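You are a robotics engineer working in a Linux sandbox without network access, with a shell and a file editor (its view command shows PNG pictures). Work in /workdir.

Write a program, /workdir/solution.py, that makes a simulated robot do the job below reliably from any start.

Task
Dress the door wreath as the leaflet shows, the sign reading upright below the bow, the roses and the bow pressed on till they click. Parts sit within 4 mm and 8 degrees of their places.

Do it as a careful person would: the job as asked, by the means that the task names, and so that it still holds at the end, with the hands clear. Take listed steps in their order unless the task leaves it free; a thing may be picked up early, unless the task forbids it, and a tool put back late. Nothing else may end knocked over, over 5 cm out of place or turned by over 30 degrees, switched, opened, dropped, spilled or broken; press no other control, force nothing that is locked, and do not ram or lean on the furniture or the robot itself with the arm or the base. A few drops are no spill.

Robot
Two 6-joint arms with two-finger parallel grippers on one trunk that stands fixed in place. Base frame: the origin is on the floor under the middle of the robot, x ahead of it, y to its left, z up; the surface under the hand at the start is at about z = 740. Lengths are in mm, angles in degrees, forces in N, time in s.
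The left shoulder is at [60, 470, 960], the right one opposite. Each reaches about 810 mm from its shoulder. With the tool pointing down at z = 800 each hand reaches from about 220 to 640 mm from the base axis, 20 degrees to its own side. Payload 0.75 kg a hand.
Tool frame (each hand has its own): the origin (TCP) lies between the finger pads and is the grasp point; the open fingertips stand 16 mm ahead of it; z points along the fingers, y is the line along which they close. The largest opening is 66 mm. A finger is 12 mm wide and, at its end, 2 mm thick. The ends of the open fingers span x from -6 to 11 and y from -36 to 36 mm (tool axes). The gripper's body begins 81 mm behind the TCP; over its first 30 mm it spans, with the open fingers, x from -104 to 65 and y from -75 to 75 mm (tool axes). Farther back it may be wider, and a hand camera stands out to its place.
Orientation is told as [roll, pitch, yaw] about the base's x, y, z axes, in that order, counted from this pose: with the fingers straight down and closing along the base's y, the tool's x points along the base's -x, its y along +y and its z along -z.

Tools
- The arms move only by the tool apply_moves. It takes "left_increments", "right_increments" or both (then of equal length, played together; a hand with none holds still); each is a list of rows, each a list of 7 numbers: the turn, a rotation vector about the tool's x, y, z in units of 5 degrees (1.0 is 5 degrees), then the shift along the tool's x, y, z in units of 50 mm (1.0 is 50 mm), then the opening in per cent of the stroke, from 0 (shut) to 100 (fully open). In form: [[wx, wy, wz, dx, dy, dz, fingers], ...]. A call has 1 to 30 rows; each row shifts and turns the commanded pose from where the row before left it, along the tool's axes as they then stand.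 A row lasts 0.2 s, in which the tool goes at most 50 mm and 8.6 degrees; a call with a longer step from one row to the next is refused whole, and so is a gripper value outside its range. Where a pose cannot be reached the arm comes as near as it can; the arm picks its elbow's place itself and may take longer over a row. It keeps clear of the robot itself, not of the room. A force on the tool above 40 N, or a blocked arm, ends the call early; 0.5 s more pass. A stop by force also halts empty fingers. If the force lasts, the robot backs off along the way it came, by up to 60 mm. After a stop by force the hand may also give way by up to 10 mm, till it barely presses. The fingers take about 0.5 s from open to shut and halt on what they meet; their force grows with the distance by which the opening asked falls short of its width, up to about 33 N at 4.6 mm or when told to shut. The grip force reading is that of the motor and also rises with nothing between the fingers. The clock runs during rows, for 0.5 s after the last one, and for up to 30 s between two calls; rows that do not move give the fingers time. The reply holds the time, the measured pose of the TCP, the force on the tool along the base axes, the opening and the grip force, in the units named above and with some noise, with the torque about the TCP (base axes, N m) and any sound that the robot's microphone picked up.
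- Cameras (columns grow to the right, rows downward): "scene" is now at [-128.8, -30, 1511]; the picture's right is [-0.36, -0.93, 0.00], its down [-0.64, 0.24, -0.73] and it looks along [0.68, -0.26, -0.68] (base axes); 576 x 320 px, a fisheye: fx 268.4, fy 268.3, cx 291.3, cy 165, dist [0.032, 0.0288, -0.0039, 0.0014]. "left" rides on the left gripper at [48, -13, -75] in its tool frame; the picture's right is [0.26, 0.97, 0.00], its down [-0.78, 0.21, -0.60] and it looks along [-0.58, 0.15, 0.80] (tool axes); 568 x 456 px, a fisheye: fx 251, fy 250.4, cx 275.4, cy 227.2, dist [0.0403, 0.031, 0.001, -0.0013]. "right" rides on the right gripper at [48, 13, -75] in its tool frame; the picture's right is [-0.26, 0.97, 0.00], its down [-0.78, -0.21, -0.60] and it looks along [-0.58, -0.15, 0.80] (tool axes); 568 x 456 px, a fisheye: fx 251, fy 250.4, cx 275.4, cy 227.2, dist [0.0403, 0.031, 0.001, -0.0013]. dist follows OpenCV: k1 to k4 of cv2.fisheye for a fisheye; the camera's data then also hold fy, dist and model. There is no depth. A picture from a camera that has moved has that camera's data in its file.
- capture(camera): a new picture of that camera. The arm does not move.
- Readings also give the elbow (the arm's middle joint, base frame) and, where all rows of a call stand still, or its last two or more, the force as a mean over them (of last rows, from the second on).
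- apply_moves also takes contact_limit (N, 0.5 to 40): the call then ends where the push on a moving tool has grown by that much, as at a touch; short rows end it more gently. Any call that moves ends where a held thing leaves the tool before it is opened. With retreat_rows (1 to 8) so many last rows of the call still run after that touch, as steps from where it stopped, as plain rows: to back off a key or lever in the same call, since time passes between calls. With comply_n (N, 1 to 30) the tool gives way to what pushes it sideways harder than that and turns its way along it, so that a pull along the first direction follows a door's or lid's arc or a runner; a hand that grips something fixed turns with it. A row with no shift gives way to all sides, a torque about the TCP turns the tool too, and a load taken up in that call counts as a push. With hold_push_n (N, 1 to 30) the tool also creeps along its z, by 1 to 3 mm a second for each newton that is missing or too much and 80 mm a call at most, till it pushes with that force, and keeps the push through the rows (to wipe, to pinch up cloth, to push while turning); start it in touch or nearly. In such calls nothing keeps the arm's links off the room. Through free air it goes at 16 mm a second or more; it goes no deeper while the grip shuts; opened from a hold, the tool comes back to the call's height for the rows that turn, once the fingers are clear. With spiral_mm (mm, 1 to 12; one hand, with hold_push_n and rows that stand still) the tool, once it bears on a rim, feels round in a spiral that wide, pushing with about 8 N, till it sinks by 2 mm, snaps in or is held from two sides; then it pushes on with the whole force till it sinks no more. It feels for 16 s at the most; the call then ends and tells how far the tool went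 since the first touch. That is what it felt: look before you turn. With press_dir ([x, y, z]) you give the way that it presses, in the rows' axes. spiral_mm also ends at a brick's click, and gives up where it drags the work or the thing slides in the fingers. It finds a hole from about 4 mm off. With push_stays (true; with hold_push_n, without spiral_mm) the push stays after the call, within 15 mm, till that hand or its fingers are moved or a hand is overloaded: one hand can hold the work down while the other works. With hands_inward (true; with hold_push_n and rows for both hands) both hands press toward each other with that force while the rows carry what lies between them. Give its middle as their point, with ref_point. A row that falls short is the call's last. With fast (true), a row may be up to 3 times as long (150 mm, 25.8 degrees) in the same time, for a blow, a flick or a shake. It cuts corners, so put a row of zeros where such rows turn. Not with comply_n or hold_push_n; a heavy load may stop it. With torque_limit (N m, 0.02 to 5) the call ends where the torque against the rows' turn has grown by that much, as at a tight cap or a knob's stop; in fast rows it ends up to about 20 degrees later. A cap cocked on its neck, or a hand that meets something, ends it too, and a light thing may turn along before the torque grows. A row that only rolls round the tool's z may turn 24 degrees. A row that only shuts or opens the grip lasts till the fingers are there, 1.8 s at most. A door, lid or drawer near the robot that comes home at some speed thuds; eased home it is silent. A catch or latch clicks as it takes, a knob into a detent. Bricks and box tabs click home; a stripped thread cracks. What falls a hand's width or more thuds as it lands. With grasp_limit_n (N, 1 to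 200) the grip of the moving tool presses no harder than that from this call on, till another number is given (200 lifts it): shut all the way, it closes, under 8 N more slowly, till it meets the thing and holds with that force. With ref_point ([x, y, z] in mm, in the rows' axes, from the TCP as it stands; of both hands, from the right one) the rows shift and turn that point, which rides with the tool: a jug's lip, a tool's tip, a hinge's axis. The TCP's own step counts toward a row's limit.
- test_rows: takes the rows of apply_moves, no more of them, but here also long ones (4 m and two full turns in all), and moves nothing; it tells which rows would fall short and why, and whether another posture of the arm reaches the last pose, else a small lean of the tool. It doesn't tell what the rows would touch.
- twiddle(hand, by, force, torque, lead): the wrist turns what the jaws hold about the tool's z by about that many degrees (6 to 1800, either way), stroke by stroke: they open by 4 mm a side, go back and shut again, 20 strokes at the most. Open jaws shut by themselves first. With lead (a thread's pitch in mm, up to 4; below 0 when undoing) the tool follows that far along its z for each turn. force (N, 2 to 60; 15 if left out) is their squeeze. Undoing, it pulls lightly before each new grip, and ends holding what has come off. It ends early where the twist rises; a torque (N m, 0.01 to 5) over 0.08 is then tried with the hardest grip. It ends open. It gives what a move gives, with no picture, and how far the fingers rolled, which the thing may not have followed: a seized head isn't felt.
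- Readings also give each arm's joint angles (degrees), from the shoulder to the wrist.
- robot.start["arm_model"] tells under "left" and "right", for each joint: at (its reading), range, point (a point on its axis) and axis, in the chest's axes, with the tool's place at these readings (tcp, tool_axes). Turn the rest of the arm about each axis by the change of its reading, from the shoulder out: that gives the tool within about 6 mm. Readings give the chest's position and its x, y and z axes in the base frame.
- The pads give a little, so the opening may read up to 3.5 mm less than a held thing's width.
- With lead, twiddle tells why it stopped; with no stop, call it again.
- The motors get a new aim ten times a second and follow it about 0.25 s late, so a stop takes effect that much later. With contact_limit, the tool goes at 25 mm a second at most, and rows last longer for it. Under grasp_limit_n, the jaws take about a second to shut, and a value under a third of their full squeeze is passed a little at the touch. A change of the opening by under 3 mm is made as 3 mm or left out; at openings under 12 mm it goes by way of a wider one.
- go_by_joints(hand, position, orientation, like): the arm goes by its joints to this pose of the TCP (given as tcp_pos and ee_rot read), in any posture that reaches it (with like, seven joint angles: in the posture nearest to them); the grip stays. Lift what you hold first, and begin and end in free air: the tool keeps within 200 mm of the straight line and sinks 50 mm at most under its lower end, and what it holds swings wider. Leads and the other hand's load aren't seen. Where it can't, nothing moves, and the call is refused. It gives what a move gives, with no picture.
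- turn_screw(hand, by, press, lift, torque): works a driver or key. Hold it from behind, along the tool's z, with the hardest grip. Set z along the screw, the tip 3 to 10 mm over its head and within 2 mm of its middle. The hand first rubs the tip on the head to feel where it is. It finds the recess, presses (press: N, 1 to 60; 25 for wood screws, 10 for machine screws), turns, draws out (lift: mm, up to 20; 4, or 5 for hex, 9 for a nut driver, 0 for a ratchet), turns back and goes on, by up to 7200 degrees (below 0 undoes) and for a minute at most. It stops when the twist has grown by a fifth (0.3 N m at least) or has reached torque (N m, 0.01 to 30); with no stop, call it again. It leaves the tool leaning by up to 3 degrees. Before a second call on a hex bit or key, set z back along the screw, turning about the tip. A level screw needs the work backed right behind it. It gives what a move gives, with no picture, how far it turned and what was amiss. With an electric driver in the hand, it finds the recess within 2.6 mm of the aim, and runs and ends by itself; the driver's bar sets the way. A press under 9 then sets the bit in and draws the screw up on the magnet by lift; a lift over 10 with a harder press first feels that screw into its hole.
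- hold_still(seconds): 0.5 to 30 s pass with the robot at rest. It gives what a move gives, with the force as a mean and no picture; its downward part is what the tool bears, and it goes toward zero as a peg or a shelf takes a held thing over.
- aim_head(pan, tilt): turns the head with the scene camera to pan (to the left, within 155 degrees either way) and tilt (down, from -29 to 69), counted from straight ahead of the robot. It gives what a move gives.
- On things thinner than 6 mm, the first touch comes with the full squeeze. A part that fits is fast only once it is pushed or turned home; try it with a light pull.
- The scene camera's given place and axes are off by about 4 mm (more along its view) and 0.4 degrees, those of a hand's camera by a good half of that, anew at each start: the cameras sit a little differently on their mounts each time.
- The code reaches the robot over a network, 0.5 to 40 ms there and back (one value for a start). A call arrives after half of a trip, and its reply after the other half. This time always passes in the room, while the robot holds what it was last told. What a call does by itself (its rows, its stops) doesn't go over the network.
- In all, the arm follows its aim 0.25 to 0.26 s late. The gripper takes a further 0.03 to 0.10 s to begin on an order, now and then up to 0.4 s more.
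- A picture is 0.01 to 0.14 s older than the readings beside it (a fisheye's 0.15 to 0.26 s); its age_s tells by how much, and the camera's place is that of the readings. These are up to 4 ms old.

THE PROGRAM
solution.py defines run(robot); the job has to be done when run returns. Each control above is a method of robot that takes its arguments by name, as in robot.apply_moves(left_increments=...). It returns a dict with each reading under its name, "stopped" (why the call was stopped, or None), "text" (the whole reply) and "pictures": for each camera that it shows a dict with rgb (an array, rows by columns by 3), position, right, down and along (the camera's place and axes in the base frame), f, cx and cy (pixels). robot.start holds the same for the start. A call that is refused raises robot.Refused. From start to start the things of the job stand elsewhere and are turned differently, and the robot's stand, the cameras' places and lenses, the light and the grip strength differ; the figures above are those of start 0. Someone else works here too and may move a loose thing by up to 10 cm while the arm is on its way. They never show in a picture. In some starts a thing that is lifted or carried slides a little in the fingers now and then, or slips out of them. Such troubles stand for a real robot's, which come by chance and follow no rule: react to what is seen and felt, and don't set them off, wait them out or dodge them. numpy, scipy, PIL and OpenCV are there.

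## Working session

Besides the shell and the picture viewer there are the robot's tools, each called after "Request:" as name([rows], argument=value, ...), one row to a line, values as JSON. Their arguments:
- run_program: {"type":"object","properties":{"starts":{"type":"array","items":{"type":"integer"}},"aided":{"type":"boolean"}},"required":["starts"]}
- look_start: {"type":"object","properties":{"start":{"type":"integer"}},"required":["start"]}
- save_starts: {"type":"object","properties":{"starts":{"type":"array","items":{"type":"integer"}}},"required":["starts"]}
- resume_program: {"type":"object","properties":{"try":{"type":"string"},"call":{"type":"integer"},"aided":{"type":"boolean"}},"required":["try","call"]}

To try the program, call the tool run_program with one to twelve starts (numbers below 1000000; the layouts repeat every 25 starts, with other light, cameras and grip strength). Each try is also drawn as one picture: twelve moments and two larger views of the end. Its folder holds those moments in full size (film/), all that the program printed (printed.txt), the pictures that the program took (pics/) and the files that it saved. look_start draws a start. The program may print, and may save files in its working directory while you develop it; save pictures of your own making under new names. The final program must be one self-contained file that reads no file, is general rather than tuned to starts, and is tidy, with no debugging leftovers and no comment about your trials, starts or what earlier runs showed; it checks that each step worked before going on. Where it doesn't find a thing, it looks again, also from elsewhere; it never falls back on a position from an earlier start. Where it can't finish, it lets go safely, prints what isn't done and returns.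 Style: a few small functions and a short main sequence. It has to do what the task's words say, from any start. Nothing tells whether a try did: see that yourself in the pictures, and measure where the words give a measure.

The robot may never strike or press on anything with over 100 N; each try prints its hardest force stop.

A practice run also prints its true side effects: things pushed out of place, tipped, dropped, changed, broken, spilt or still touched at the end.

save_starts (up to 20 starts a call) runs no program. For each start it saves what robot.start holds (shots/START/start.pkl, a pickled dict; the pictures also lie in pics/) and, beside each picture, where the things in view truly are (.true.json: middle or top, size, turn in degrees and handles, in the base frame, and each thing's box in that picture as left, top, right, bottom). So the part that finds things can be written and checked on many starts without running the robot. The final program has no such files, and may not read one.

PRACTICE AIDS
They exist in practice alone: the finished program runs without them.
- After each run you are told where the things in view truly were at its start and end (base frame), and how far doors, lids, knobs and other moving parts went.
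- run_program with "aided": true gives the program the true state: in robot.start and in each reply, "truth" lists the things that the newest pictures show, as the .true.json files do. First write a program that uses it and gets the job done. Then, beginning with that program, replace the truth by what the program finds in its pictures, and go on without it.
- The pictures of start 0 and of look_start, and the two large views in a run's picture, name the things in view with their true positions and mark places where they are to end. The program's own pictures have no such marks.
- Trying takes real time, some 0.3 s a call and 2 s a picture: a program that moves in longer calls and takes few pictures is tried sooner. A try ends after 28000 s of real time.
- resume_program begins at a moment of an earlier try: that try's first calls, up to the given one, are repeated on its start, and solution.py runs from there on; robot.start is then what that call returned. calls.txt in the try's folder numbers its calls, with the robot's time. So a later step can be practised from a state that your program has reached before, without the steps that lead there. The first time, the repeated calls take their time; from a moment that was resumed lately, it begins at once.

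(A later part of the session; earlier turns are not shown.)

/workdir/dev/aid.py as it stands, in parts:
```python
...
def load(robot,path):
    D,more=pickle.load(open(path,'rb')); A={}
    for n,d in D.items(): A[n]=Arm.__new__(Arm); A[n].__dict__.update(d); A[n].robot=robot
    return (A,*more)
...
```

```bash
cd /workdir; cat dev/src/i_moves.py dev/src/j_main.py dev/src/x_log.py
```

```text
# ---------------------------------------------------------------- handling

GRIP_FORCE = 20
SEARCH = [(0, 0), (2.5, 0), (-2.5, 0), (0, 2.5), (0, -2.5), (5, 0), (-5, 0)]  # mm along and across the line of sight


def lifted(pose, height):
    return shift(height * UP) @ pose


def grab(arm, kind, tool):
    """Come down from above a tool pose and close the fingers on a part."""
    tips = (5, 0, 16)
    arm.settle(lifted(tool, HOVER), tips, 1.5)
    arm.line(tool, 10, free=False)
    arm.settle(tool, tips, 1.2)
    arm.fingers(0, grasp_limit_n=GRIP_FORCE)
    TRACE("grab", kind.name, arm.width, apply(arm.tool(), tips) - apply(tool, tips), arm.joints)
    if abs(arm.width - kind.width) > 3 + kind.width / 10:
        raise Trouble(f"the fingers did not close on the {kind.name} as they should")


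def release(arm, kind):
    """Open the fingers and rise clear of what they held."""
    arm.fingers(min(arm.width + 8, 66))
    arm.load = None
    arm.fingers(opening(kind))
    arm.line(arm.raised(arm.tool(), arm.tool()[2, 3] + HOVER), 10)


def pick(bench, arm, kind, pose, reach, grasp):
    """Take a loose part; reach is the tool's pose in the part's frame, grasp what it is once the part has straightened."""
    bench.use(arm).fingers(opening(kind))
    arm.travel(lifted(pose @ reach, HOVER))
    view = arm.look()
    seen, score = refine([view], kind.solids, kind.feature, pose, [2, 2, 1, 1, 1, 2], (12, 8, 5, 3), shift(middle_of(kind, pose)))
    TRACE("last look", kind.name, round(score, 2), (seen - pose)[:3, 3], draw=([view], kind, seen), part=(kind, seen))
    if score < FAINT:
        raise Trouble(f"the {kind.name} is no longer where it was")
    grab(arm, kind, seen @ reach)
    bench.forget(kind, pose)
    arm.load, arm.glances, arm.clicked = kind, [], False
    arm.held = arm.grasped = squeezed(kind, inverse(arm.tool()) @ seen, grasp)
    arm.line(arm.raised(arm.tool(), arm.tool()[2, 3] + HOVER), 10, free=False)
    arm.look()


def steer(arm, goal, within=0.8):
    """Bring the held part to a pose through free air."""
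    arm.line(goal @ inverse(arm.held), 10)
    arm.settle(goal @ inverse(arm.held), arm.held[:3, 3], within)


def sink(arm, goal):
    """Lower the held part toward a pose; how far it stays above it."""
    arm.line(goal @ inverse(arm.held), 5, free=False)
    return (arm.tool() @ arm.held - goal)[2, 3]


def set_down(bench, arm, goal):
    """Put the held part down; a place at which something is in the way is not tried again."""
    kind = arm.load
    bench.blocked.append([*middle_of(kind, goal)[:2], 30, DISC])
    arm.travel(lifted(goal, HOVER + 15) @ inverse(arm.held))
    arm.look()
    steer(arm, lifted(goal, 8), 1.5)
    if sink(arm, lifted(goal, -1)) < 1.5:
        sink(arm, lifted(goal, -3))
    release(arm, kind)
    bench.blocked.pop()
    bench.sightings.append((kind, goal, 1))


def aim(bench, arm, pegs, like, views):
    """The seat's pose as the newest views show its pegs."""
    views.append(arm.look())
    seat = bench.seat(arm.load, pegs)
    bench.ring, score = refine(views[-2:], bench.bare_pegs(), whiteness, bench.ring, [2, 2, 1, 0.3, 0.3, 1], (8, 5, 3, 3), shift(seat[:3, 3]))
    TRACE("aim", round(score, 2), (bench.seat(arm.load, pegs) - seat)[:3, 3], draw=(views[-1:], bench.bare_pegs(), bench.ring), ring=bench.ring, part=(arm.load, arm.tool() @ arm.held))
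    if score < 0.15:
        bench.follow_ring(views[-1:])
    return bench.seat(arm.load, pegs) @ like


def press_home(arm, seat):
    """Press harder and harder till the part clicks; stop where it sinks past its seat."""
    for force in (10, 14, 18, 22, 25):
        if not arm.clicked and (arm.tool() @ arm.held - seat)[2, 3] > -3.5:
            arm.press(seat @ inverse(arm.held), force)
            TRACE("press", force, arm.clicked, (arm.tool() @ arm.held - seat)[:3, 3])
    arm.follow([arm.joints], free=False)
    return arm.clicked


def slide_home(arm, seat):
    """Lower a part down its peg; where it catches on the peg's shoulder, try again a little to one side."""
    for angle in range(0, 450, 90):
        lag = sink(arm, shift(1.5 * (angle > 0) * heading(angle) - 0.5 * UP) @ seat)
        TRACE("slide", angle, (arm.tool() @ arm.held - seat)[:3, 3])
        if lag < 4.5:
            return True
        sink(arm, shift(1.5 * heading(angle + 90) + 14 * UP) @ seat)
    return False


def thread(bench, arm, pegs, like):
    """Lower the held part onto its pegs, feeling round where it lands on their tips; tells whether it went home."""
    kind = arm.load
    clearance = PEG_TOP - DISC - 11.5 * kind.clicks
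    arm.travel(arm.raised(bench.seat(kind, pegs) @ like @ inverse(arm.held)))
    views = [arm.look()]
    bench.follow_ring(views, strict=False)
    for along, across in SEARCH:
        steer(arm, lifted(bench.seat(kind, pegs) @ like, clearance + 9), 2)
        seat = aim(bench, arm, pegs, like, views)
        sight = bearing(seat[:3, 3] - views[-1].pose[:3, 3])
        seat = shift(along * heading(sight) + across * heading(sight + 90)) @ seat
        steer(arm, lifted(seat, clearance + 5))
        TRACE("hover", (arm.tool() @ arm.held - seat)[:3, 3], arm.joints.round(), look=arm, pegs=pegs)
        lag = sink(arm, lifted(seat, clearance - 9.5))
        TRACE("sink", lag)
        if lag < 5.5 and (press_home if kind.clicks else slide_home)(arm, seat):
            return True
        arm.line(lifted(arm.tool(), (seat - arm.tool() @ arm.held)[2, 3] + clearance + 9), 5, free=False)
    return False


def put_back(bench, arm):
    """Set the held part down on a free patch, upright if the arm can."""
    arm.line(arm.raised(arm.tool()), 15, free=False)
    goals = [(pose, extra) for attitude, extra in ((np.eye(4), 0), (arm.tool() @ arm.held, 5))
             for pose in resting_places(bench, arm.load, attitude, arm.shoulder * [7, 0.5, 0.8])]
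    index, like, cost = best_goal(bench, arm, goals)
    TRACE("put back", index, round(cost, 1), goals[index][0][:3, 3])
    set_down(bench, arm, goals[index][0] @ like)


def let_go(bench):
    """Set down what a hand still holds, open the fingers and raise the hands."""
    for arm in bench.arms:
        for _ in range(3):
            if arm.load and arm.width > arm.load.width / 2 and not arm.clicked:
                with suppress(Trouble):
                    put_back(bench, arm)
        arm.load = None
        with suppress(Trouble):
            arm.fingers(min(arm.width + 20, 66))
            arm.travel(arm.raised(arm.tool()))


def carry(bench, kind, pose, goals_by_preference):
    """Pick a part up for the first list of (goal, cost) that it can be brought to; the arm and that list."""
    goals = []
    for more in goals_by_preference:
        goals = goals + more
        arm, reach, grasp, cost = best_grasp(bench, kind, pose, goals) if goals else (None, None, None, np.inf)
        TRACE("plan", kind.name, len(goals), arm and arm.name, round(cost, 1))
        if cost < HARD:
            pick(bench, arm, kind, pose, reach, grasp)
            return arm, goals
    raise Trouble(f"the {kind.name} is out of reach")


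def move_aside(bench, kind, guess, keep_off):
    pose = bench.inspect(kind, guess)
    if pose is not None:
        near = bench.nearest_arm(pose[:3, 3]).shoulder * [7, 0.5, 0.8]
        arm, goals = carry(bench, kind, pose, ([(goal, 0) for goal in resting_places(bench, kind, attitude, near, keep_off)]
                                               for attitude in (np.eye(4), pose)))
        index, like, _ = best_goal(bench, arm, goals)
        set_down(bench, arm, goals[index][0] @ like)


def pull(bench, peg, step):
    """Slide the ring by one of its pegs, or by the rose on it."""
    rose = [(kind, seat_on_ring(kind, pegs)) for kind, pegs in bench.placed if kind.clicks and peg in pegs]
    kind, local = rose[0] if rose else (PEG, shift(PEGS[peg]))
    handle, moved = bench.ring @ local, copy(bench)
    moved.ring = shift(step) @ bench.ring
    arm, cost = min(((arm, table(bench, arm, kind, handle) + table(moved, arm, kind, shift(step) @ handle)) for arm in bench.arms),
                    key=lambda option: option[1].min())
    TRACE("pull", peg, step, arm.name, cost.min())
    if cost.min() > HARD:
        raise Trouble("the ring is out of reach")
    grasp = local @ grasps(kind).reshape(-1, 4, 4)[cost.argmin()]
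    bench.use(arm).fingers(opening(kind))
    arm.travel(arm.raised(bench.ring @ grasp))
    bench.follow_ring([arm.look()])
    arm.line(lifted(bench.ring @ grasp, HOVER))
    grab(arm, kind, bench.ring @ grasp)
    arm.line(shift(step) @ arm.tool(), 6, free=False)
    bench.ring = shift(step) @ bench.ring
    release(arm, kind)
    bench.follow_ring(close_views(arm, bench.ring[:3, 3], 230))


def draw_ring(bench, toward, reluctance=40):
    """Slide the ring over the free middle of the board toward a place; loose parts in its way are moved first."""
    for _ in range(3):
        legs, centre = [], bench.ring[:3, 3]
        for peg in range(2, 7):
            for length in range(15, 140, 5):
                step = length * heading(yaw_of(bench.ring) + 45 * peg)
                sweep = np.array([[*(centre + share * step)[:2], 126, DISC] for share in (0.4, 0.7, 1)])
                x, y, _ = apply(inverse(bench.board), centre + step)
                blockers = [part for part in bench.loose() if (gaps(cylinders([part]), sweep) < cylinders([part])[:, 2]).any()]
                gain = norm(centre[:2] - toward) - norm((centre + step)[:2] - toward)
                legs += [(peg, step, sweep, blockers, gain - reluctance * len(blockers))] * bool(x > -75 and abs(y) < 58)
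        peg, step, sweep, blockers, gain = best(legs + [(None, None, None, None, 12)])
        if peg is None:
            return
        for kind, pose in blockers:
            move_aside(bench, kind, pose, sweep + [0, 0, 20, 0])
        pull(bench, peg, step)


# ------------------------------------------------------------------ the job

def find(bench, kind, attempt):
    """The pose of a loose part of a kind; both hands look, and from other places, where the first look fails."""
    likely = [bench.nearest_arm(pose[:3, 3]) for pose, score in bench.candidates(kind)[:1] if score > SURE]
    for again, arms in enumerate((likely, bench.arms, bench.arms)):
        for arm in arms:
            bench.survey(arm, attempt + again)
        sure = [pose for other, pose in bench.loose() if other is kind]
        sure.sort(key=lambda pose: norm(pose[:3, 3] - bench.ring[:3, 3]))
        first = attempt % max(len(sure), 1)
        for guess in sure[first:] + sure[:first] + [pose for pose, _ in bench.candidates(kind)[len(sure):len(sure) + 2 * again]]:
            pose = bench.inspect(kind, guess)
            if pose is not None:
                return pose
    raise Trouble(f"no loose {kind.name} is in sight")


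def bring_within_reach(bench, kind, pegs, attempt):
    """Draw the ring toward the arm on the part's side where the seat is a strain for it."""
    for pose, _ in bench.candidates(kind)[:1]:
        arm = bench.nearest_arm(pose[:3, 3])
        costs = {arm: onward(bench, arm, kind, bench.seat(kind, pegs)).min() for arm in bench.arms}
        TRACE("reach", kind.name, pegs, arm.name, list(costs.values()))
        if costs[arm] > EASY:
            draw_ring(bench, np.array([300, -120 * arm.side]), 40 if min(costs.values()) < HARD / 2 else 3)


def check_seat(bench, arm, kind, pegs):
    """Where the part is seen after it was let go at its seat, and whether that is well within the bounds."""
    views = close_views(arm, bench.seat(kind, pegs)[:3, 3], 200 if kind is SIGN else 150)
    bench.placed.append((kind, pegs))
    try:
        bench.follow_ring(views)
    finally:
        bench.placed.pop()
    seat = bench.seat(kind, pegs)
    pose, score = best(fitted(kind, views, seat @ turn("z", angle), (8, 5, 3, 3), 2.5)
                       for angle in ([0] if kind.period == 6 or kind is SIGN else [0, -12, 12, -24, 24]))
    error = inverse(seat) @ pose
    TRACE("check", kind.name, round(score, 2), error[:3, 3], round(tilt_of(error), 1), round(wrap(yaw_of(error), kind.period), 1), draw=(views, kind, pose), part=(kind, pose), ring=bench.ring)
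    if score < FAINT:
        raise Trouble(f"the {kind.name} is not seen at its place")
    near = norm(apply(error, 5 * UP) - 5 * UP) < 4 and tilt_of(error) < (15 if kind is LOOP else 7)
    return pose, kind.clicks or near and abs(wrap(yaw_of(error), kind.period)) < 4.5


def advance(bench, kind, pegs, pose):
    """Take a part to its seat, or to a resting place from where it can go on; its pose then, and whether it is seated."""
    seat = bench.seat(kind, pegs)
    options = chain([[(seat, 0)]], (stopovers(bench, kind, attitude, seat) for attitude in (np.eye(4), pose)))
    arm, goals = carry(bench, kind, pose, options)
    index, like, cost = best_goal(bench, arm, goals)
    TRACE("goal", index, round(cost, 1))
    if cost > HARD:
        raise Trouble(f"the {kind.name} lies badly in the fingers")
    if index > 0:
        set_down(bench, arm, goals[index][0] @ like)
        return bench.inspect(kind, goals[index][0] @ like), False
    if not thread(bench, arm, pegs, like):
        raise Trouble(f"the {kind.name} would not go onto its peg")
    release(arm, kind)
    return check_seat(bench, arm, kind, pegs)


def mount(bench, kind, pegs):
    """Fill one seat; tells whether that worked."""
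    pose = None
    for attempt in range(10):
        try:
            if pose is None:
                bring_within_reach(bench, kind, pegs, attempt)
                pose = find(bench, kind, attempt)
            pose, seated = advance(bench, kind, pegs, pose)
            if seated:
                bench.placed.append((kind, pegs))
                return True
        except Trouble as trouble:
            TRACE("TROUBLE", trouble)
            pose = None
            let_go(bench)
    return False


def main(robot):
    bench = Bench(robot)
    KEEP["bench"] = bench
    get_bearings(bench)
    try:
        draw_ring(bench, np.array([330, 0]))
    except Trouble as trouble:
        TRACE("TROUBLE", trouble)
        let_go(bench)
    for kind in LEAFLET_ORDER:
        for pegs in kind.seats:
            if not mount(bench, kind, pegs):
                print("not done:", kind.name, pegs)
                return
    for arm in bench.arms:
        arm.home()
    print("done")


# ---- development logging
import pickle, time, traceback, os
LOG=[]; KEEP={}; STATE={'n':0,'truth':[],'img':0,'t0':time.time(),'caps':0}
np.set_printoptions(precision=1,suppress=True,linewidth=250,legacy='1.25') if np.__version__[0]=='2' else np.set_printoptions(precision=1,suppress=True,linewidth=250)
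def say(*a): print(f'[{STATE["n"]}]',*a,file=open('notes.txt','a'))
KN={'red rose head':RED,'white rose head':WHITE,'leaf rosette':ROSETTE,'gold bow':BOW,'hanging loop':LOOP,'welcome sign':SIGN}
def tpose(t):
    k=KN[t['name']]; off={BOW:[12,0,0],LOOP:[-31.5,0,0],ROSETTE:[0,4.2,0]}.get(k,[0,0,0]); z=t['foot_top_z'][0]
    return shift([*t['centre'][:2],z])@turn('z',t['yaw']+90)@shift(off)
def crop(view,c,half,solids=(),n=240):
    eye=view.pose[:3,3]; d=np.asarray(c,float)-eye; D=norm(d); d/=D
    r=np.cross(d,[0,0,1.] if eye[2]>300 else [-.7,0,-.7]); r/=norm(r); u=np.cross(r,d); a=np.linspace(-half,half,n)
    uv=view.project(c+a[None,:,None]*r-a[:,None,None]*u).astype(np.float32)
    im=cv2.remap((np.clip(view.colour,0,1)*255).astype(np.uint8),uv,None,cv2.INTER_CUBIC)
    if len(solids):
        P,N,_=outline(view.project,solids,4.0); ok=sample(view.clear,view.project(P))[0]>.9; Q=P-eye; Q=Q*(D/np.maximum(Q@d,1e-3))[:,None]
        for x,y in zip((Q@r)[ok],(Q@u)[ok]):
            if abs(x)<half and abs(y)<half: cv2.circle(im,(int(round((x+half)/(2*half)*(n-1))),int(round((half-y)/(2*half)*(n-1)))),1,(0,255,255),-1)
    return im
def TRACE(*a,draw=None,ring=None,part=None,look=None,pegs=None,only=True):
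  if not only: return
  try:
    a=[round(float(x),2) if isinstance(x,(float,np.floating)) else x for x in a]; T=STATE['truth']
    if look is not None and T:
        STATE['spy'].capture(camera=look.name); T=STATE['truth']; R=STATE.get('ring'); b=KEEP['bench']
        if R is not None:
            seat=R@turn('z',45*np.rint((yaw_of(b.ring)-yaw_of(R))/45))@seat_on_ring(look.load,pegs); c=[t for t in T if KN.get(t['name']) is look.load and t['foot_top_z'][0]>790]
            if c: t=min(c,key=lambda t:norm(tpose(t)[:2,3]-seat[:2,3])); a+=['TRUE',(tpose(t)-seat)[:3,3],'tilt',t['tilt'],'yaw',round(wrap(t['yaw']+90-yaw_of(seat),look.load.period))]
    if ring is not None and STATE.get('ring') is not None: a+=['ringerr',(ring-STATE['ring'])[:2,3],round(wrap(yaw_of(ring)-yaw_of(STATE['ring']),45),1)]
    if part is not None:
        c=[t for t in T if KN.get(t['name']) is part[0]]
        if c: t=min(c,key=lambda t:norm(tpose(t)[:3,3]-part[1][:3,3])); a+=['parterr',(part[1]-tpose(t))[:3,3],'T',t['tilt'],'yaw',round(wrap(yaw_of(part[1])-t['yaw']-90,part[0].period))]
    if draw is not None:
        V,k,P=draw; S=[apply(P,s) for s in getattr(k,'solids',k)]; pts=np.concatenate(S); c=(pts.min(0)+pts.max(0))/2; half=max(50,1.15*norm(pts-c).max())
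        os.makedirs('draw',exist_ok=True)
        for v in V[:3]:
            STATE['img']+=1; im=crop(v,c,half,S); cv2.putText(im,f'{STATE["img"]} {a[0]}',(2,12),0,.45,(255,255,0),1); cv2.imwrite(f'draw/{STATE["img"]}.jpg',im[...,::-1])
        a+=[f'#{STATE["img"]}']
    say(*a)
    if a[0]=='TROUBLE': print(STATE['n'],a[1])
  except Exception: say('trace failed',a,traceback.format_exc()[-300:])
class Spy:
    def __init__(s,robot): s.r=robot; s.start=robot.start; s.Refused=robot.Refused
    def __getattr__(s,name):
        def call(**kw):
            r=getattr(s.r,name)(**kw); STATE['n']+=1
            if name=='capture':
                STATE['caps']+=1; STATE['truth']=r.get('truth',[])
                for t in STATE['truth']:
                    if 'vine' in t['name']: STATE['ring']=shift([*t['centre'][:2],DISC])@turn('z',t['yaw']+90)
            h=[l for l in r['text'].split('\n') if 'heard' in l]
            if h or r['stopped']: say('   >>',h,r['stopped'])
            LOG.append((name,kw,{k:v for k,v in r.items() if k!='pictures'})); return r
        return call
def run(robot):
    spy=STATE['spy']=Spy(robot); t=time.time()
    try: main(spy)
    except Exception: say(traceback.format_exc()); print(traceback.format_exc()[-600:])
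    finally:
        say('real time',time.time()-t,'cpu',time.process_time(),'pictures',STATE['caps'])
        pickle.dump(LOG,open('log.pkl','wb'))
        if 'bench' in KEEP: pickle.dump({a.name:(a.errors,a.base,a.mount) for a in KEEP['bench'].arms},open('cal.pkl','wb'))
```

```bash
cd /workdir; cat > tmp/a25.py <<'E'
import pickle,numpy as np,glob
np.set_printoptions(precision=1,suppress=True,linewidth=250)
for f in sorted(glob.glob('runs/025_start*/out.pkl')):
    print(f)
    for o in pickle.load(open(f,'rb')):
        print(o['kind'][:3],o['peg'],o['method'][:5].ljust(5),'e0',o['e0'][:2],'h',o['h'][:2],'e1',o['e1'],'t',o['t0'],o['t1'],'ring',o['ring'][:2],'z',o['zs'][:,2], o['note'][:110] )
E
python3 tmp/a25.py | cut -c1-260 | head -150
```

```text
runs/025_start0/out.pkl
whi 2 wipe  e0 [ 0.7 -2.4] h [-2.8  0.1] e1 [-2.6 -1.5  8.2] t 1 1 ring [0. 0.] z [-3.7] 
whi 2 wipe  e0 [-2.3 -0.5] h [-3.  -0.5] e1 [-1.8 -0.9  8.2] t 1 1 ring [-1.4  0.2] z [-2.3 -2.6 -2.8 -3.5] 
whi 2 spira e0 [-1.  -2.7] h [-0.5 -0.4] e1 [-0.4  0.6  1.2] t 1 1 ring [ 5.6 -2.8] z [  2.7 -10.2] stopped in row 3 (right hand): it sank and bears again, or is held from two sides; the commanded pose is now t
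whi 2 wipe  e0 [-2.5 -2.2] h [-3.6  0.3] e1 [-3.3 -2.3  8.2] t 2 1 ring [0. 0.] z [-2.9 -2.7 -3.8] 
whi 2 plain e0 [-0. -2.] h [-1.9 -0.5] e1 [-0.2 -1.4  5.2] t 1 1 ring [0. 0.] z [-6.9] 
whi 2 wipe  e0 [-0.2 -1.4] h [-3.7 -0.1] e1 [-3.3 -2.3  9.2] t 1 1 ring [0. 0.] z [-3.] 
whi 2 wipe  e0 [-3.1 -1.4] h [-2.9 -0.4] e1 [-6.1 -1.8  9.2] t 1 1 ring [0. 0.] z [-3.3] 
whi 2 spira e0 [-2.7 -0.5] h [0.5 0.2] e1 [ 0.3 -0.4  1.2] t 2 2 ring [-2.  -0.8] z [  0.7 -11.7] Nonethe right tool went since the first touch: [0.4, -1.2, -0.2]
whi 2 wipe  e0 [ 6.2 -0.2] h [-3.8  0.3] e1 [ 2.1 -1.3  8.2] t 2 2 ring [0. 0.] z [-4.9] 
whi 2 plain e0 [ 0.8 -1.9] h [-0.9  0.3] e1 [-0.7 -0.8  6.2] t 2 2 ring [0. 0.] z [-6.8] 
red 1 wipe  e0 [ 1.  -1.6] h [-3.5 -0.7] e1 [-1.  -1.   5.7] t 1 2 ring [0. 0.] z [-2.9 -4.7] 
red 1 wipe  e0 [ 2.  -0.2] h [-5.2 -0. ] e1 [-1.  -1.   4.7] t 1 2 ring [0. 0.] z [-5.8] 
red 1 spira e0 [ 2.  -1.4] h [-0.2  0.2] e1 [ 0.4 -1.1  1.7] t 1 1 ring [-0.7 -0.7] z [ 4.1 -8.9] stopped in row 3 (right hand): it sank and bears again, or is held from two sides; the commanded pose is now t
red 1 wipe  e0 [ 0.9 -1.1] h [-3.3  0.2] e1 [-2.5 -1.   6.7] t 2 1 ring [0. 0.] z [-2.5 -3.4] 
red 1 plain e0 [-1.  -0.6] h [-1.5 -0.3] e1 [-1.7 -0.3  6.7] t 2 2 ring [0. 0.] z [-3.1] 
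red 1 wipe  e0 [-0.5  0.9] h [-3.9  0.4] e1 [-1.6  1.1  6.7] t 2 2 ring [0. 0.] z [-3.] 
red 1 wipe  e0 [2.7 0.8] h [-3.7 -0.5] e1 [0.4 0.3 3.7] t 2 2 ring [0. 0.] z [-6.] 
red 1 spira e0 [-2.2  2.8] h [ 0.6 -0.3] e1 [-0.1  0.3  0.7] t 2 1 ring [ 1.3 -0.7] z [ 2.5 -8.9] Nonethe right tool went since the first touch: [0.6, -0.1, -0.3]
red 1 wipe  e0 [ 4.9 -2.3] h [-3.2  0.1] e1 [ 2.5 -1.6  6.7] t 2 2 ring [0. 0.] z [-2.5 -3.1] 
red 1 plain e0 [ 3.1 -2.1] h [-1.4 -0.2] e1 [ 1.8 -2.3  6.7] t 2 1 ring [ 1.4 -0.1] z [-0.4] 
whi 4 wipe  e0 [ 1.  -0.8] h [-3.1 -0.4] e1 [-1.8  0.1  2.2] t 1 0 ring [-0.9 -0.5] z [-7.] 
whi 4 wipe  e0 [3.7 1.4] h [-3.1  0.1] e1 [1.1 0.7 2.2] t 0 0 ring [0. 0.] z [-7.3] 
whi 4 spira e0 [-1.1 -0.6] h [0.4 0.2] e1 [0.9 1.  1.2] t 0 1 ring [0.6 4.7] z [ 0.8 -7.6] Nonethe right tool went since the first touch: [-4.9, 3.8, -0.1]
whi 4 wipe  e0 [ 1.3 -8.6] h [-3.6 -0.5] e1 [ -1.7 -10.    1.2] t 1 1 ring [0. 0.] z [-7.] 
whi 4 plain e0 [  1.5 -11. ] h [-1.3 -0.2] e1 [  0.2 -11.2  -1.8] t 1 0 ring [0. 0.] z [-7.4] 
whi 4 wipe  e0 [ -0.1 -13.4] h [-3.   0.1] e1 [ -3.1 -13.3  -1.8] t 1 1 ring [0. 0.] z [-6.9] 
whi 4 wipe  e0 [ -2.6 -13.3] h [-3.3  0.6] e1 [ -6.7 -13.2  -3.8] t 1 1 ring [0. 0.] z [-7.6] 
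whi 4 spira e0 [ -3.6 -13.9] h [-0.4  0.1] e1 [ -1.1 -20.3 -11.8] t 2 3 ring [0. 0.] z [  1.5 -16.7] stopped in row 3 (right hand): it sank and bears again, or is held from two sides; the commanded pose is now t
whi 4 wipe  e0 [ -4.2 -10.9] h [-2.8 -0. ] e1 [ -6.2 -10.4  -1.8] t 3 3 ring [0. 0.] z [-7.7] 
whi 4 plain e0 [-2.  -6.4] h [-1.9 -0.1] e1 [-3.  -6.   9.2] t 2 2 ring [ 1.4 -0.3] z [1.3] 
red 7 wipe  e0 [-0.5 -0.5] h [-2.8 -0. ] e1 [-1.9 -0.3  5.7] t 0 1 ring [0. 0.] z [-3.9] 
red 7 wipe  e0 [1.8 0.9] h [-3.5  0.1] e1 [-1.5 -0.4  3.7] t 1 1 ring [-0.8  0.6] z [-5.1] 
red 7 spira e0 [ 3.9 -0.6] h [-0.1 -0.1] e1 [ 1.3 -0.1  0.7] t 1 0 ring [3.1 0.2] z [ 0.6 -8.3] stopped in row 3 (right hand): it sank and bears again, or is held from two sides; the commanded pose is now t
red 7 wipe  e0 [-1.4  0.8] h [-3.1 -0.2] e1 [-0.9  0.4  4.7] t 1 1 ring [-0.6 -0.8] z [-0.4 -0.5 -0.5 -0.4 -5. ] 
red 7 plain e0 [-0.2  0.2] h [-2.1  0. ] e1 [-0.9  0.4  1.7] t 1 1 ring [0. 0.] z [-7.7] 
red 7 wipe  e0 [ 0.2 -1.9] h [-2.9 -0.1] e1 [-1.5 -0.4  4.7] t 1 1 ring [0. 0.] z [-4.6] 
red 7 wipe  e0 [-1.8 -0.7] h [-3.9 -0.2] e1 [-2.3  0.2  5.7] t 1 1 ring [0. 0.] z [-3.6] 
red 7 spira e0 [-0.9  0.3] h [-0.1  0. ] e1 [-1.   0.6  1.7] t 1 1 ring [ 2.3 -0.7] z [-0.8 -8.4] Nonethe right tool went since the first touch: [1.5, 0.5, 0.1]
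red 7 wipe  e0 [11.  -5.2] h [-2.9 -0. ] e1 [ 5.7 -5.8  1.7] t 1 1 ring [3.1 0. ] z [-0.5 -0.4 -0.4 -7.7] 
red 7 plain e0 [12.  -5.5] h [-1.8 -0.2] e1 [10.8 -4.9  0.7] t 1 1 ring [0. 0.] z [-10.] 
whi 6 wipe  e0 [ 0.1 -1.3] h [-3.2 -0.2] e1 [-1.  -0.7  1.2] t 1 1 ring [-0.7 -0.7] z [-1.1 -1.1 -8.5] 
whi 6 wipe  e0 [ 2.6 -1.7] h [-2.8  0.3] e1 [-0.2 -1.4  5.2] t 1 1 ring [0. 0.] z [-5.7] 
whi 6 spira e0 [-0.9 -0.7] h [-0.1 -0. ] e1 [-0.1  0.7  1.2] t 1 1 ring [-1.   1.4] z [ 0.1 -8.9] Nonethe right tool went since the first touch: [-1.9, 2.3, -0.1]
whi 6 wipe  e0 [ 1.8 -8.5] h [-3.3 -0.3] e1 [-3.  -8.8  0.2] t 1 1 ring [0. 0.] z [-9.8] 
whi 6 plain e0 [ 1.9 -2.4] h [-1.5  0.1] e1 [ 0.3 -0.9  2.2] t 2 2 ring [0. 0.] z [-8.4] 
whi 6 wipe  e0 [-0.4 -0.2] h [-3.5  0.7] e1 [-0.9 -0.3  3.2] t 1 1 ring [-2.3  1.5] z [-0.8 -6.8] 
whi 6 wipe  e0 [ 2.4 -2.7] h [-4.   0.3] e1 [-0.2 -1.   5.2] t 2 1 ring [0. 0.] z [-5.4] 
whi 6 spira e0 [-0.7 -1.5] h [-0.3 -0.2] e1 [ 0.7 -0.6  1.2] t 1 1 ring [-0.2  3.1] z [-2.5 -8.9] Nonethe right tool went since the first touch: [-2.2, 2.2, -0.1]
whi 6 wipe  e0 [ 0.4 -5.1] h [-3.1  0.2] e1 [ 3.6 -5.6  9.2] t 1 4 ring [1.4 0. ] z [-1.3 -1.2 -1.4 -1.2 -1.5 -1.5 -1.9 -1.4] 
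whi 6 plain e0 [-0.7 -0.6] h [-2.1 -0.1] e1 [-2.1  0.9  9.2] t 5 5 ring [ 0.8 -1.6] z [-1.] 
red 3 wipe  e0 [-0.6 -0.6] h [-3.4 -0.3] e1 [-2.2  0.1  7.7] t 0 0 ring [0. 0.] z [-3.1] 
red 3 wipe  e0 [0.1 0.6] h [-3.7 -0.1] e1 [-2.2  0.1  8.7] t 1 0 ring [0. 0.] z [-3.5] 
red 3 spira e0 [ 1.9 -1.3] h [-0.   0.2] e1 [ 0.  -0.8  0.7] t 0 0 ring [ 5.5 -0.5] z [ -1.  -11.3] stopped in row 3 (right hand): it sank and bears again, or is held from two sides; the commanded pose is now t
red 3 wipe  e0 [-0.8  1.2] h [-2.   0.4] e1 [-5.9  1.6  9.7] t 1 0 ring [ 2.3 -0.5] z [-3.3] 
red 3 plain e0 [-1.6 -0.3] h [-1.1  0.3] e1 [-1.3 -0.4  4.7] t 1 0 ring [0. 0.] z [-8.2] 
red 3 wipe  e0 [ 1.4 -1.5] h [-2.7  0.4] e1 [-2.1 -1.5  7.7] t 1 0 ring [0. 0.] z [-5.6] 
red 3 wipe  e0 [-1.8 -1.3] h [-3.9 -0. ] e1 [-5.7 -1.3  9.7] t 1 1 ring [0. 0.] z [-4.4] 
red 3 spira e0 [0.8 0.3] h [-0.3 -0.4] e1 [ 0.5 -0.3  0.7] t 1 1 ring [ 1.8 -1. ] z [  0.3 -13. ] Nonethe right tool went since the first touch: [0.7, 0.0, -0.1]
red 3 wipe  e0 [ 2.4 -1.9] h [-3.2  0.6] e1 [-0.3 -2.1  8.7] t 1 1 ring [0. 0.] z [-5.5] 
red 3 plain e0 [-2.  1.] h [-1.2 -0.2] e1 [-2.7 -0.   7.7] t 1 1 ring [0. 0.] z [-6.6] 
runs/025_start7/out.pkl
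whi 2 wipe  e0 [-1.9 -1.2] h [-3.6  0.7] e1 [-1.1 -0.1  7.2] t 0 0 ring [0. 0.] z [-1.2 -2.3 -2.2 -4.2] 
whi 2 wipe  e0 [-1.8 -0.3] h [-2.9  0.3] e1 [-1.9 -0.6  7.2] t 1 0 ring [0. 0.] z [-1.4 -1.5 -1.9 -2.5 -3.7] 
whi 2 spira e0 [ 0.2 -1.6] h [-0.2 -0.2] e1 [ 0.5 -0.   1.2] t 0 0 ring [ 2.1 -0.2] z [  1.4 -10. ] Nonethe right tool went since the first touch: [0.3, -0.2, -0.1]
whi 2 wipe  e0 [ 2.8 -2.5] h [-3.2 -0.2] e1 [-1.  -1.8  7.2] t 1 1 ring [0. 0.] z [-4.1] 
whi 2 plain e0 [-2.  -1.5] h [-1.2 -0.5] e1 [-1.5 -0.9  8.2] t 1 1 ring [0. 0.] z [-3.4] 
whi 2 wipe  e0 [ 1.2 -1.7] h [-4.4 -0.3] e1 [-1.2  0.4  7.2] t 2 1 ring [0. 0.] z [-2.3 -4.2] 
whi 2 wipe  e0 [-1.2  0.4] h [-3.1 -0.7] e1 [0.  2.3 8.2] t 2 1 ring [0. 0.] z [-2.  -2.2 -0.7 -2.5 -2.6 -3.5] 
whi 2 spira e0 [ 0.7 -2.4] h [ 0.2 -0.5] e1 [ 0.5 -0.9  1.2] t 2 0 ring [ 2.1 -1. ] z [  2.7 -10.4] Nonethe right tool went since the first touch: [0.6, -0.2, -0.2]
whi 2 wipe  e0 [4.6 0.5] h [-3.2  0.6] e1 [2.2 1.6 8.2] t 1 1 ring [0. 0.] z [-1.9 -3.6] 
whi 2 plain e0 [-0.   0.9] h [-1.7 -0.5] e1 [-0.8  0.9  6.2] t 2 1 ring [0. 0.] z [-4.8] 
red 1 wipe  e0 [2.3 1.2] h [-2.9  1.9] e1 [-0.8  1.7  4.7] t 1 1 ring [0. 0.] z [-5.1] 
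red 1 wipe  e0 [1.7 0.7] h [-3.2  0.4] e1 [-0.8  1.7  5.7] t 2 2 ring [0. 0.] z [-1.8 -4.3] 
red 1 spira e0 [2.8 0.1] h [ 0.4 -0.3] e1 [0.4 1.2 1.7] t 1 1 ring [3.8 0.6] z [-1.2 -8.2] stopped in row 3 (right hand): it sank and bears again, or is held from two sides; the commanded pose is now t
red 1 wipe  e0 [-1.7 -0.6] h [-3.8 -0.3] e1 [-2.6  0.2  6.7] t 2 1 ring [0. 0.] z [-0.3 -1.6 -2.6] 
red 1 plain e0 [-0.1  1. ] h [-1.7 -0.2] e1 [-1.2 -0.   3.7] t 2 1 ring [0. 0.] z [-6.1] 
red 1 wipe  e0 [-0.  -3.1] h [-3.7 -0.2] e1 [0.4 1.2 6.7] t 2 2 ring [0. 0.] z [-2.3 -2.7 -2.6 -3.1] 
red 1 wipe  e0 [ 2.2 -0.6] h [-3.4  0.6] e1 [-1.2 -0.   4.7] t 1 1 ring [0. 0.] z [-4.4] 
red 1 spira e0 [ 2.6 -2.3] h [-0.5 -0.2] e1 [ 0.2 -0.2  1.7] t 2 1 ring [ 3.4 -1.1] z [-2.3 -8.1] stopped in row 3 (right hand): it sank and bears again, or is held from two sides; the commanded pose is now t
red 1 wipe  e0 [-1.8  0.8] h [-3.6 -0.3] e1 [-1.8  0.8  6.7] t 1 2 ring [0. 0.] z [-0.3 -0.3 -1.3 -2.5] 
red 1 plain e0 [1.  0.8] h [-1.4 -0.2] e1 [1.  0.4 1.7] t 1 1 ring [0. 0.] z [-8.4] 
whi 4 wipe  e0 [ 0.1 -0.9] h [-3.4 -0.2] e1 [-1.5 -0.2  5.2] t 1 1 ring [0. 0.] z [-3.3] 
whi 4 wipe  e0 [ 1.4 -0.2] h [-3.8 -0.5] e1 [-1.5 -0.2  4.2] t 1 1 ring [0. 0.] z [-4.4] 
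whi 4 spira e0 [ 0.8 -0.7] h [ 0.3 -0.4] e1 [-0.7  0.3  1.2] t 1 1 ring [ 2.7 -0.9] z [ 0.6 -7.2] Nonethe right tool went since the first touch: [0.8, -0.3, 0.0]
whi 4 wipe  e0 [0.4 0.8] h [-3.9  0.1] e1 [-1.3  0.9  5.2] t 1 1 ring [0. 0.] z [-3.2] 
whi 4 plain e0 [1.2 1.9] h [-0.9 -0.3] e1 [0.8 0.7 1.2] t 1 1 ring [-0.5  0.9] z [-6.9] 
whi 4 wipe  e0 [2.9 1.5] h [-4.   0.5] e1 [-0.1  0.2  4.2] t 1 1 ring [0. 0.] z [-4.2] 
whi 4 wipe  e0 [0.5 0.3] h [-2.8 -0.1] e1 [-1.  -0.2  4.2] t 1 1 ring [-0.5  0.9] z [-4.1] 
whi 4 spira e0 [0.3 0. ] h [ 0.1 -0.7] e1 [ 0.4 -0.7  1.2] t 1 1 ring [ 1.3 -0.4] z [-1.5 -6.9] Nonethe right tool went since the first touch: [0.7, -0.1, -0.1]
whi 4 wipe  e0 [ 1.5 -0.1] h [-3.5 -0.8] e1 [-0.3  0.   4.2] t 1 1 ring [0. 0.] z [-4.5] 
whi 4 plain e0 [ 2.1 -1.3] h [-1.9  0.4] e1 [ 0.2 -0.9  1.2] t 0 1 ring [0. 0.] z [-7.2] 
red 7 wipe  e0 [ 0.6 -0.2] h [-3.1  0.4] e1 [-1.1  0.1  4.7] t 0 1 ring [-1.4 -0. ] z [-5.1] 
red 7 wipe  e0 [ 4.8 -1.3] h [-2.8 -0.1] e1 [ 2.  -1.3  6.7] t 1 1 ring [0. 0.] z [-4.2] 
red 7 spira e0 [-0.2 -1.6] h [ 0.1 -0.4] e1 [-0.1  0.8  0.7] t 1 0 ring [ 1.4 -1.4] z [  0.1 -10.1] Nonethe right tool went since the first touch: [0.7, -0.4, 0.0]
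red 7 wipe  e0 [3.9 2.4] h [-4.1  0.2] e1 [0.5 1.9 6.7] t 1 1 ring [0. 0.] z [-5.2] 
red 7 plain e0 [1.4 2. ] h [-1.6  0.6] e1 [-0.2  1.2  3.7] t 1 1 ring [0. 0.] z [-7.8] 
red 7 wipe  e0 [1.3 0.4] h [-3.6  0. ] e1 [-1.6 -0.3  7.7] t 1 1 ring [0. 0.] z [-4.6] 
red 7 wipe  e0 [0.2 0.7] h [-3.2  0.5] e1 [-1.6  1.1  8.7] t 1 0 ring [0. 0.] z [-4.6] 
red 7 spira e0 [-0.1  1.4] h [-0.1 -0.2] e1 [0.5 0.5 0.7] t 1 0 ring [3.5 0.7] z [  0.1 -12.4] Nonethe right tool went since the first touch: [1.3, 0.5, -4.8]
red 7 wipe  e0 [0.6 3.6] h [-3. -0.] e1 [-3.8  3.5  9.7] t 1 1 ring [0. 0.] z [-4.2] 
red 7 plain e0 [0.9 1.5] h [-1.1 -0. ] e1 [0.5 0.7 7.7] t 1 1 ring [0. 0.] z [-6.1] 
whi 6 wipe  e0 [0.9 1.5] h [-3.6  0.2] e1 [-0.   0.1  2.2] t 1 1 ring [-0.7  0.7] z [-6.9] 
whi 6 wipe  e0 [0.9 0.1] h [-3.1 -0.6] e1 [-0.4  0.1  2.2] t 1 1 ring [-2.4  1.5] z [-2.9 -6.9] 
whi 6 spira e0 [ 3.8 -2.7] h [-0.2 -0.2] e1 [ 19.4   2.5 -12.8] t 1 22 ring [-9.9 -1.5] z [  0.7 -22.6] stopped in row 3 (right hand): it sank and bears again, or is held from two sides; the commanded pose is now t
red 3 wipe  e0 [-0.4 -1. ] h [-3.5  0.1] e1 [-0.8 -0.4  5.7] t 0 1 ring [0. 0.] z [-1.8 -2.7 -3.5] 
red 3 wipe  e0 [ 0.4 -1.7] h [-3.9 -0.1] e1 [-1.7 -0.8  6.7] t 1 1 ring [0. 0.] z [-1.  -2.7 -3.3] 
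red 3 spira e0 [2.1 1.9] h [0.1 0.5] e1 [ 0.3 -0.3  1.7] t 1 1 ring [3.3 0.1] z [ 1.  -9.9] stopped in row 3 (right hand): it sank and bears again, or is held from two sides; the commanded pose is now t
red 3 wipe  e0 [-3.6  0.8] h [-3.8  0.5] e1 [-3.3  0.   7.7] t 1 1 ring [0. 0.] z [-2.  -2.2 -3.5] 
red 3 plain e0 [1.  0.5] h [-2.  -0.5] e1 [-0.1  0.5  5.7] t 2 1 ring [0. 0.] z [-6.6] 
red 3 wipe  e0 [ 0.3 -1.5] h [-4.   0.1] e1 [-3.2 -2.2  7.7] t 2 2 ring [0. 0.] z [-3.7] 
red 3 wipe  e0 [-2.8  0.2] h [-3.1  0.6] e1 [-3.3  0.   7.7] t 2 2 ring [0. 0.] z [-2.7 -2.8 -2.8 -4.3] 
red 3 spira e0 [-2.  -2.1] h [-0.3  0.3] e1 [-0.4 -0.8  1.7] t 2 2 ring [ 2.6 -0.9] z [  0.6 -11.1] Nonethe right tool went since the first touch: [0.5, -0.1, -0.3]
red 3 wipe  e0 [6.8 1.7] h [-2.9 -0.2] e1 [2.1 0.6 7.7] t 2 2 ring [0. 0.] z [-5.] 
red 3 plain e0 [-0.5 -1. ] h [-2.3  0.1] e1 [-0.9 -2.2  5.7] t 2 2 ring [0. 0.] z [-6.3] 
runs/025_start9/out.pkl
whi 2 wipe  e0 [-0.7 -1.3] h [-3.5  0.6] e1 [-2.  -0.4  6.2] t 0 1 ring [0. 0.] z [-4.] 
whi 2 wipe  e0 [-2.  -0.3] h [-3.6 -0. ] e1 [-1.7  1.   8.2] t 0 1 ring [0. 0.] z [-1.9 -2.8 -2.7 -3.2] 
whi 2 spira e0 [-3.3 -2.3] h [ 0.2 -0.1] e1 [-0.1  0.2  1.2] t 0 0 ring [-1.9 -0.6] z [  2.3 -11.6] Nonethe right tool went since the first touch: [0.5, 0.0, -0.3]
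whi 2 wipe  e0 [8.9 0.2] h [-3.6 -0.6] e1 [ 5.2 -0.4  9.2] t 2 1 ring [0.8 0.5] z [-2.8 -3.6] 
whi 2 plain e0 [-1.8  0.3] h [-1.6 -0.4] e1 [-2.  -0.4  6.2] t 1 1 ring [0. 0.] z [-6.5] 
whi 2 wipe  e0 [0.1 1.4] h [-3.1 -0.1] e1 [-1.7  1.  10.2] t 1 1 ring [0. 0.] z [-3.4] 
whi 2 wipe  e0 [0.3 1.6] h [-3.3 -0.3] e1 [-0.9 -2.1  6.2] t 3 3 ring [0.8 0.5] z [-2.9 -2.1 -3.5] 
whi 2 spira e0 [-2.8  0.5] h [ 0.3 -0.1] e1 [-1.4 -1.5  1.2] t 3 3 ring [-1.5  0.5] z [ 0.1 -8.7] Nonethe right tool went since the first touch: [0.7, -0.6, -0.8]
whi 2 wipe  e0 [ 7.9 -1.7] h [-3.  -0.1] e1 [8.3 0.4 7.2] t 2 2 ring [0. 0.] z [-0.7 -0.6 -2.5 -3.8] 
whi 2 plain e0 [-0.8 -0.3] h [-1.2 -0. ] e1 [-0.6 -0.7  5.2] t 2 2 ring [0. 0.] z [-5.1] 
red 1 wipe  e0 [1.7 0.2] h [-3.3 -0.3] e1 [-0.2 -0.3  5.7] t 0 1 ring [0. 0.] z [-3.4] 
red 1 wipe  e0 [ 2.9 -0.7] h [-3.8 -0.2] e1 [-0.2 -0.3  6.7] t 1 1 ring [0. 0.] z [-3.1] 
red 1 spira e0 [1.7 0.4] h [-0.4  0.6] e1 [0.6 0.4 1.7] t 0 1 ring [ 2.8 -0.3] z [-1.  -8.2] stopped in row 3 (right hand): it sank and bears again, or is held from two sides; the commanded pose is now t
red 1 wipe  e0 [ 2.  -0.1] h [-3.6  0. ] e1 [-0.1  1.1  5.7] t 1 1 ring [0. 0.] z [-2.4 -3.3] 
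red 1 plain e0 [1.  0.1] h [-1.2 -0.4] e1 [-0.8  0.5  1.7] t 0 0 ring [0. 0.] z [-7.7] 
red 1 wipe  e0 [ 3.  -0.9] h [-3.9 -0. ] e1 [ 1.2 -0.4  4.7] t 1 1 ring [0. 0.] z [-2.7 -4.1] 
red 1 wipe  e0 [1.8 0.6] h [-4.  0.] e1 [-0.1  1.1  4.7] t 0 0 ring [0. 0.] z [-3.8] 
red 1 spira e0 [ 3.6 -0.6] h [ 0.4 -0.1] e1 [0.6 0.4 0.7] t 0 0 ring [ 3.5 -1. ] z [ 1.8 -7.4] Nonethe right tool went since the first touch: [0.5, -0.1, -0.1]
red 1 wipe  e0 [5.4 1.8] h [-3.2 -0.2] e1 [3.6 1.2 8.7] t 1 0 ring [7.9 1.7] z [-0.4 -0.5 -0.8 -0.2 -0.1 -0.6 -0.2 -0.2] 
red 1 plain e0 [-4.7 -2.5] h [-1.3 -0.4] e1 [-6.8 -3.5 -0.3] t 1 1 ring [ 1.4 -0.1] z [-8.5] 
whi 4 wipe  e0 [-0.6 -2.1] h [-3.8 -0.3] e1 [-0.4  0.2  5.2] t 1 1 ring [-2.8 -0.7] z [-4.7] 
whi 4 wipe  e0 [0.8 0.4] h [-4.   0.5] e1 [-0.4  0.2  5.2] t 0 0 ring [0. 0.] z [-4.8] 
whi 4 spira e0 [-0.8  1.2] h [-0.1 -0.2] e1 [0.4 0.7 1.2] t 1 0 ring [0.9 0.5] z [-0.1 -8.2] Nonethe right tool went since the first touch: [-0.5, 1.3, -0.3]
whi 4 wipe  e0 [ 4.  -5.5] h [-3.  -0.5] e1 [ 6.1 -8.7  4.2] t 1 5 ring [0. 0.] z [-0.3 -0.7 -0.7 -0.8 -5.6] 
whi 4 plain e0 [-1.1  0.2] h [-1.6 -0.2] e1 [-2.2 -2.2  8.2] t 5 4 ring [3.7 1.2] z [-0.6] 
whi 4 wipe  e0 [-3.2 -0.9] h [-3.1 -0.2] e1 [-8.2  0.1  3.2] t 5 5 ring [ 0.5 -0.9] z [-6.7] 
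whi 4 wipe  e0 [-1.2  2.6] h [-3.6 -0.5] e1 [0.7 0.7 5.2] t 4 4 ring [0.9 0.5] z [ 0.4  0.4  0.2 -3.9] 
whi 4 spira e0 [ 0.9 -0.1] h [ 0.4 -0.1] e1 [ 0.1 -0.7  1.2] t 5 2 ring [-1.3 -3.2] z [-0.1 -7.5] Nonethe right tool went since the first touch: [1.0, -5.6, -0.4]
whi 4 wipe  e0 [ 9.1 -0.4] h [-3.5 -0.3] e1 [10.4  0.9  4.2] t 3 5 ring [-0.5  0.9] z [-0.4 -0.4 -0.5 -5.5] 
whi 4 plain e0 [0.1 1.3] h [-1.3 -0.2] e1 [-0.2 -0.7  2.2] t 6 5 ring [0. 0.] z [-7.1] 
red 7 wipe  e0 [-2.2  1.3] h [-3.4 -0.4] e1 [-2.   0.3  6.7] t 1 1 ring [0. 0.] z [-1.3 -1.1 -2.8 -3.3] 
red 7 wipe  e0 [1.  1.8] h [-3.8  0.6] e1 [-2.   0.3  7.7] t 1 1 ring [0. 0.] z [-3.4] 
red 7 spira e0 [-1.8  1. ] h [-0.2 -0.7] e1 [-0.9  0.2  1.7] t 1 1 ring [ 3.2 -1. ] z [  2.4 -10. ] Nonethe right tool went since the first touch: [0.9, -0.7, -0.2]
red 7 wipe  e0 [ 4.8 -2.8] h [-3.5  0.7] e1 [ 1.3 -2.1  7.7] t 2 2 ring [0. 0.] z [-4.4] 
```

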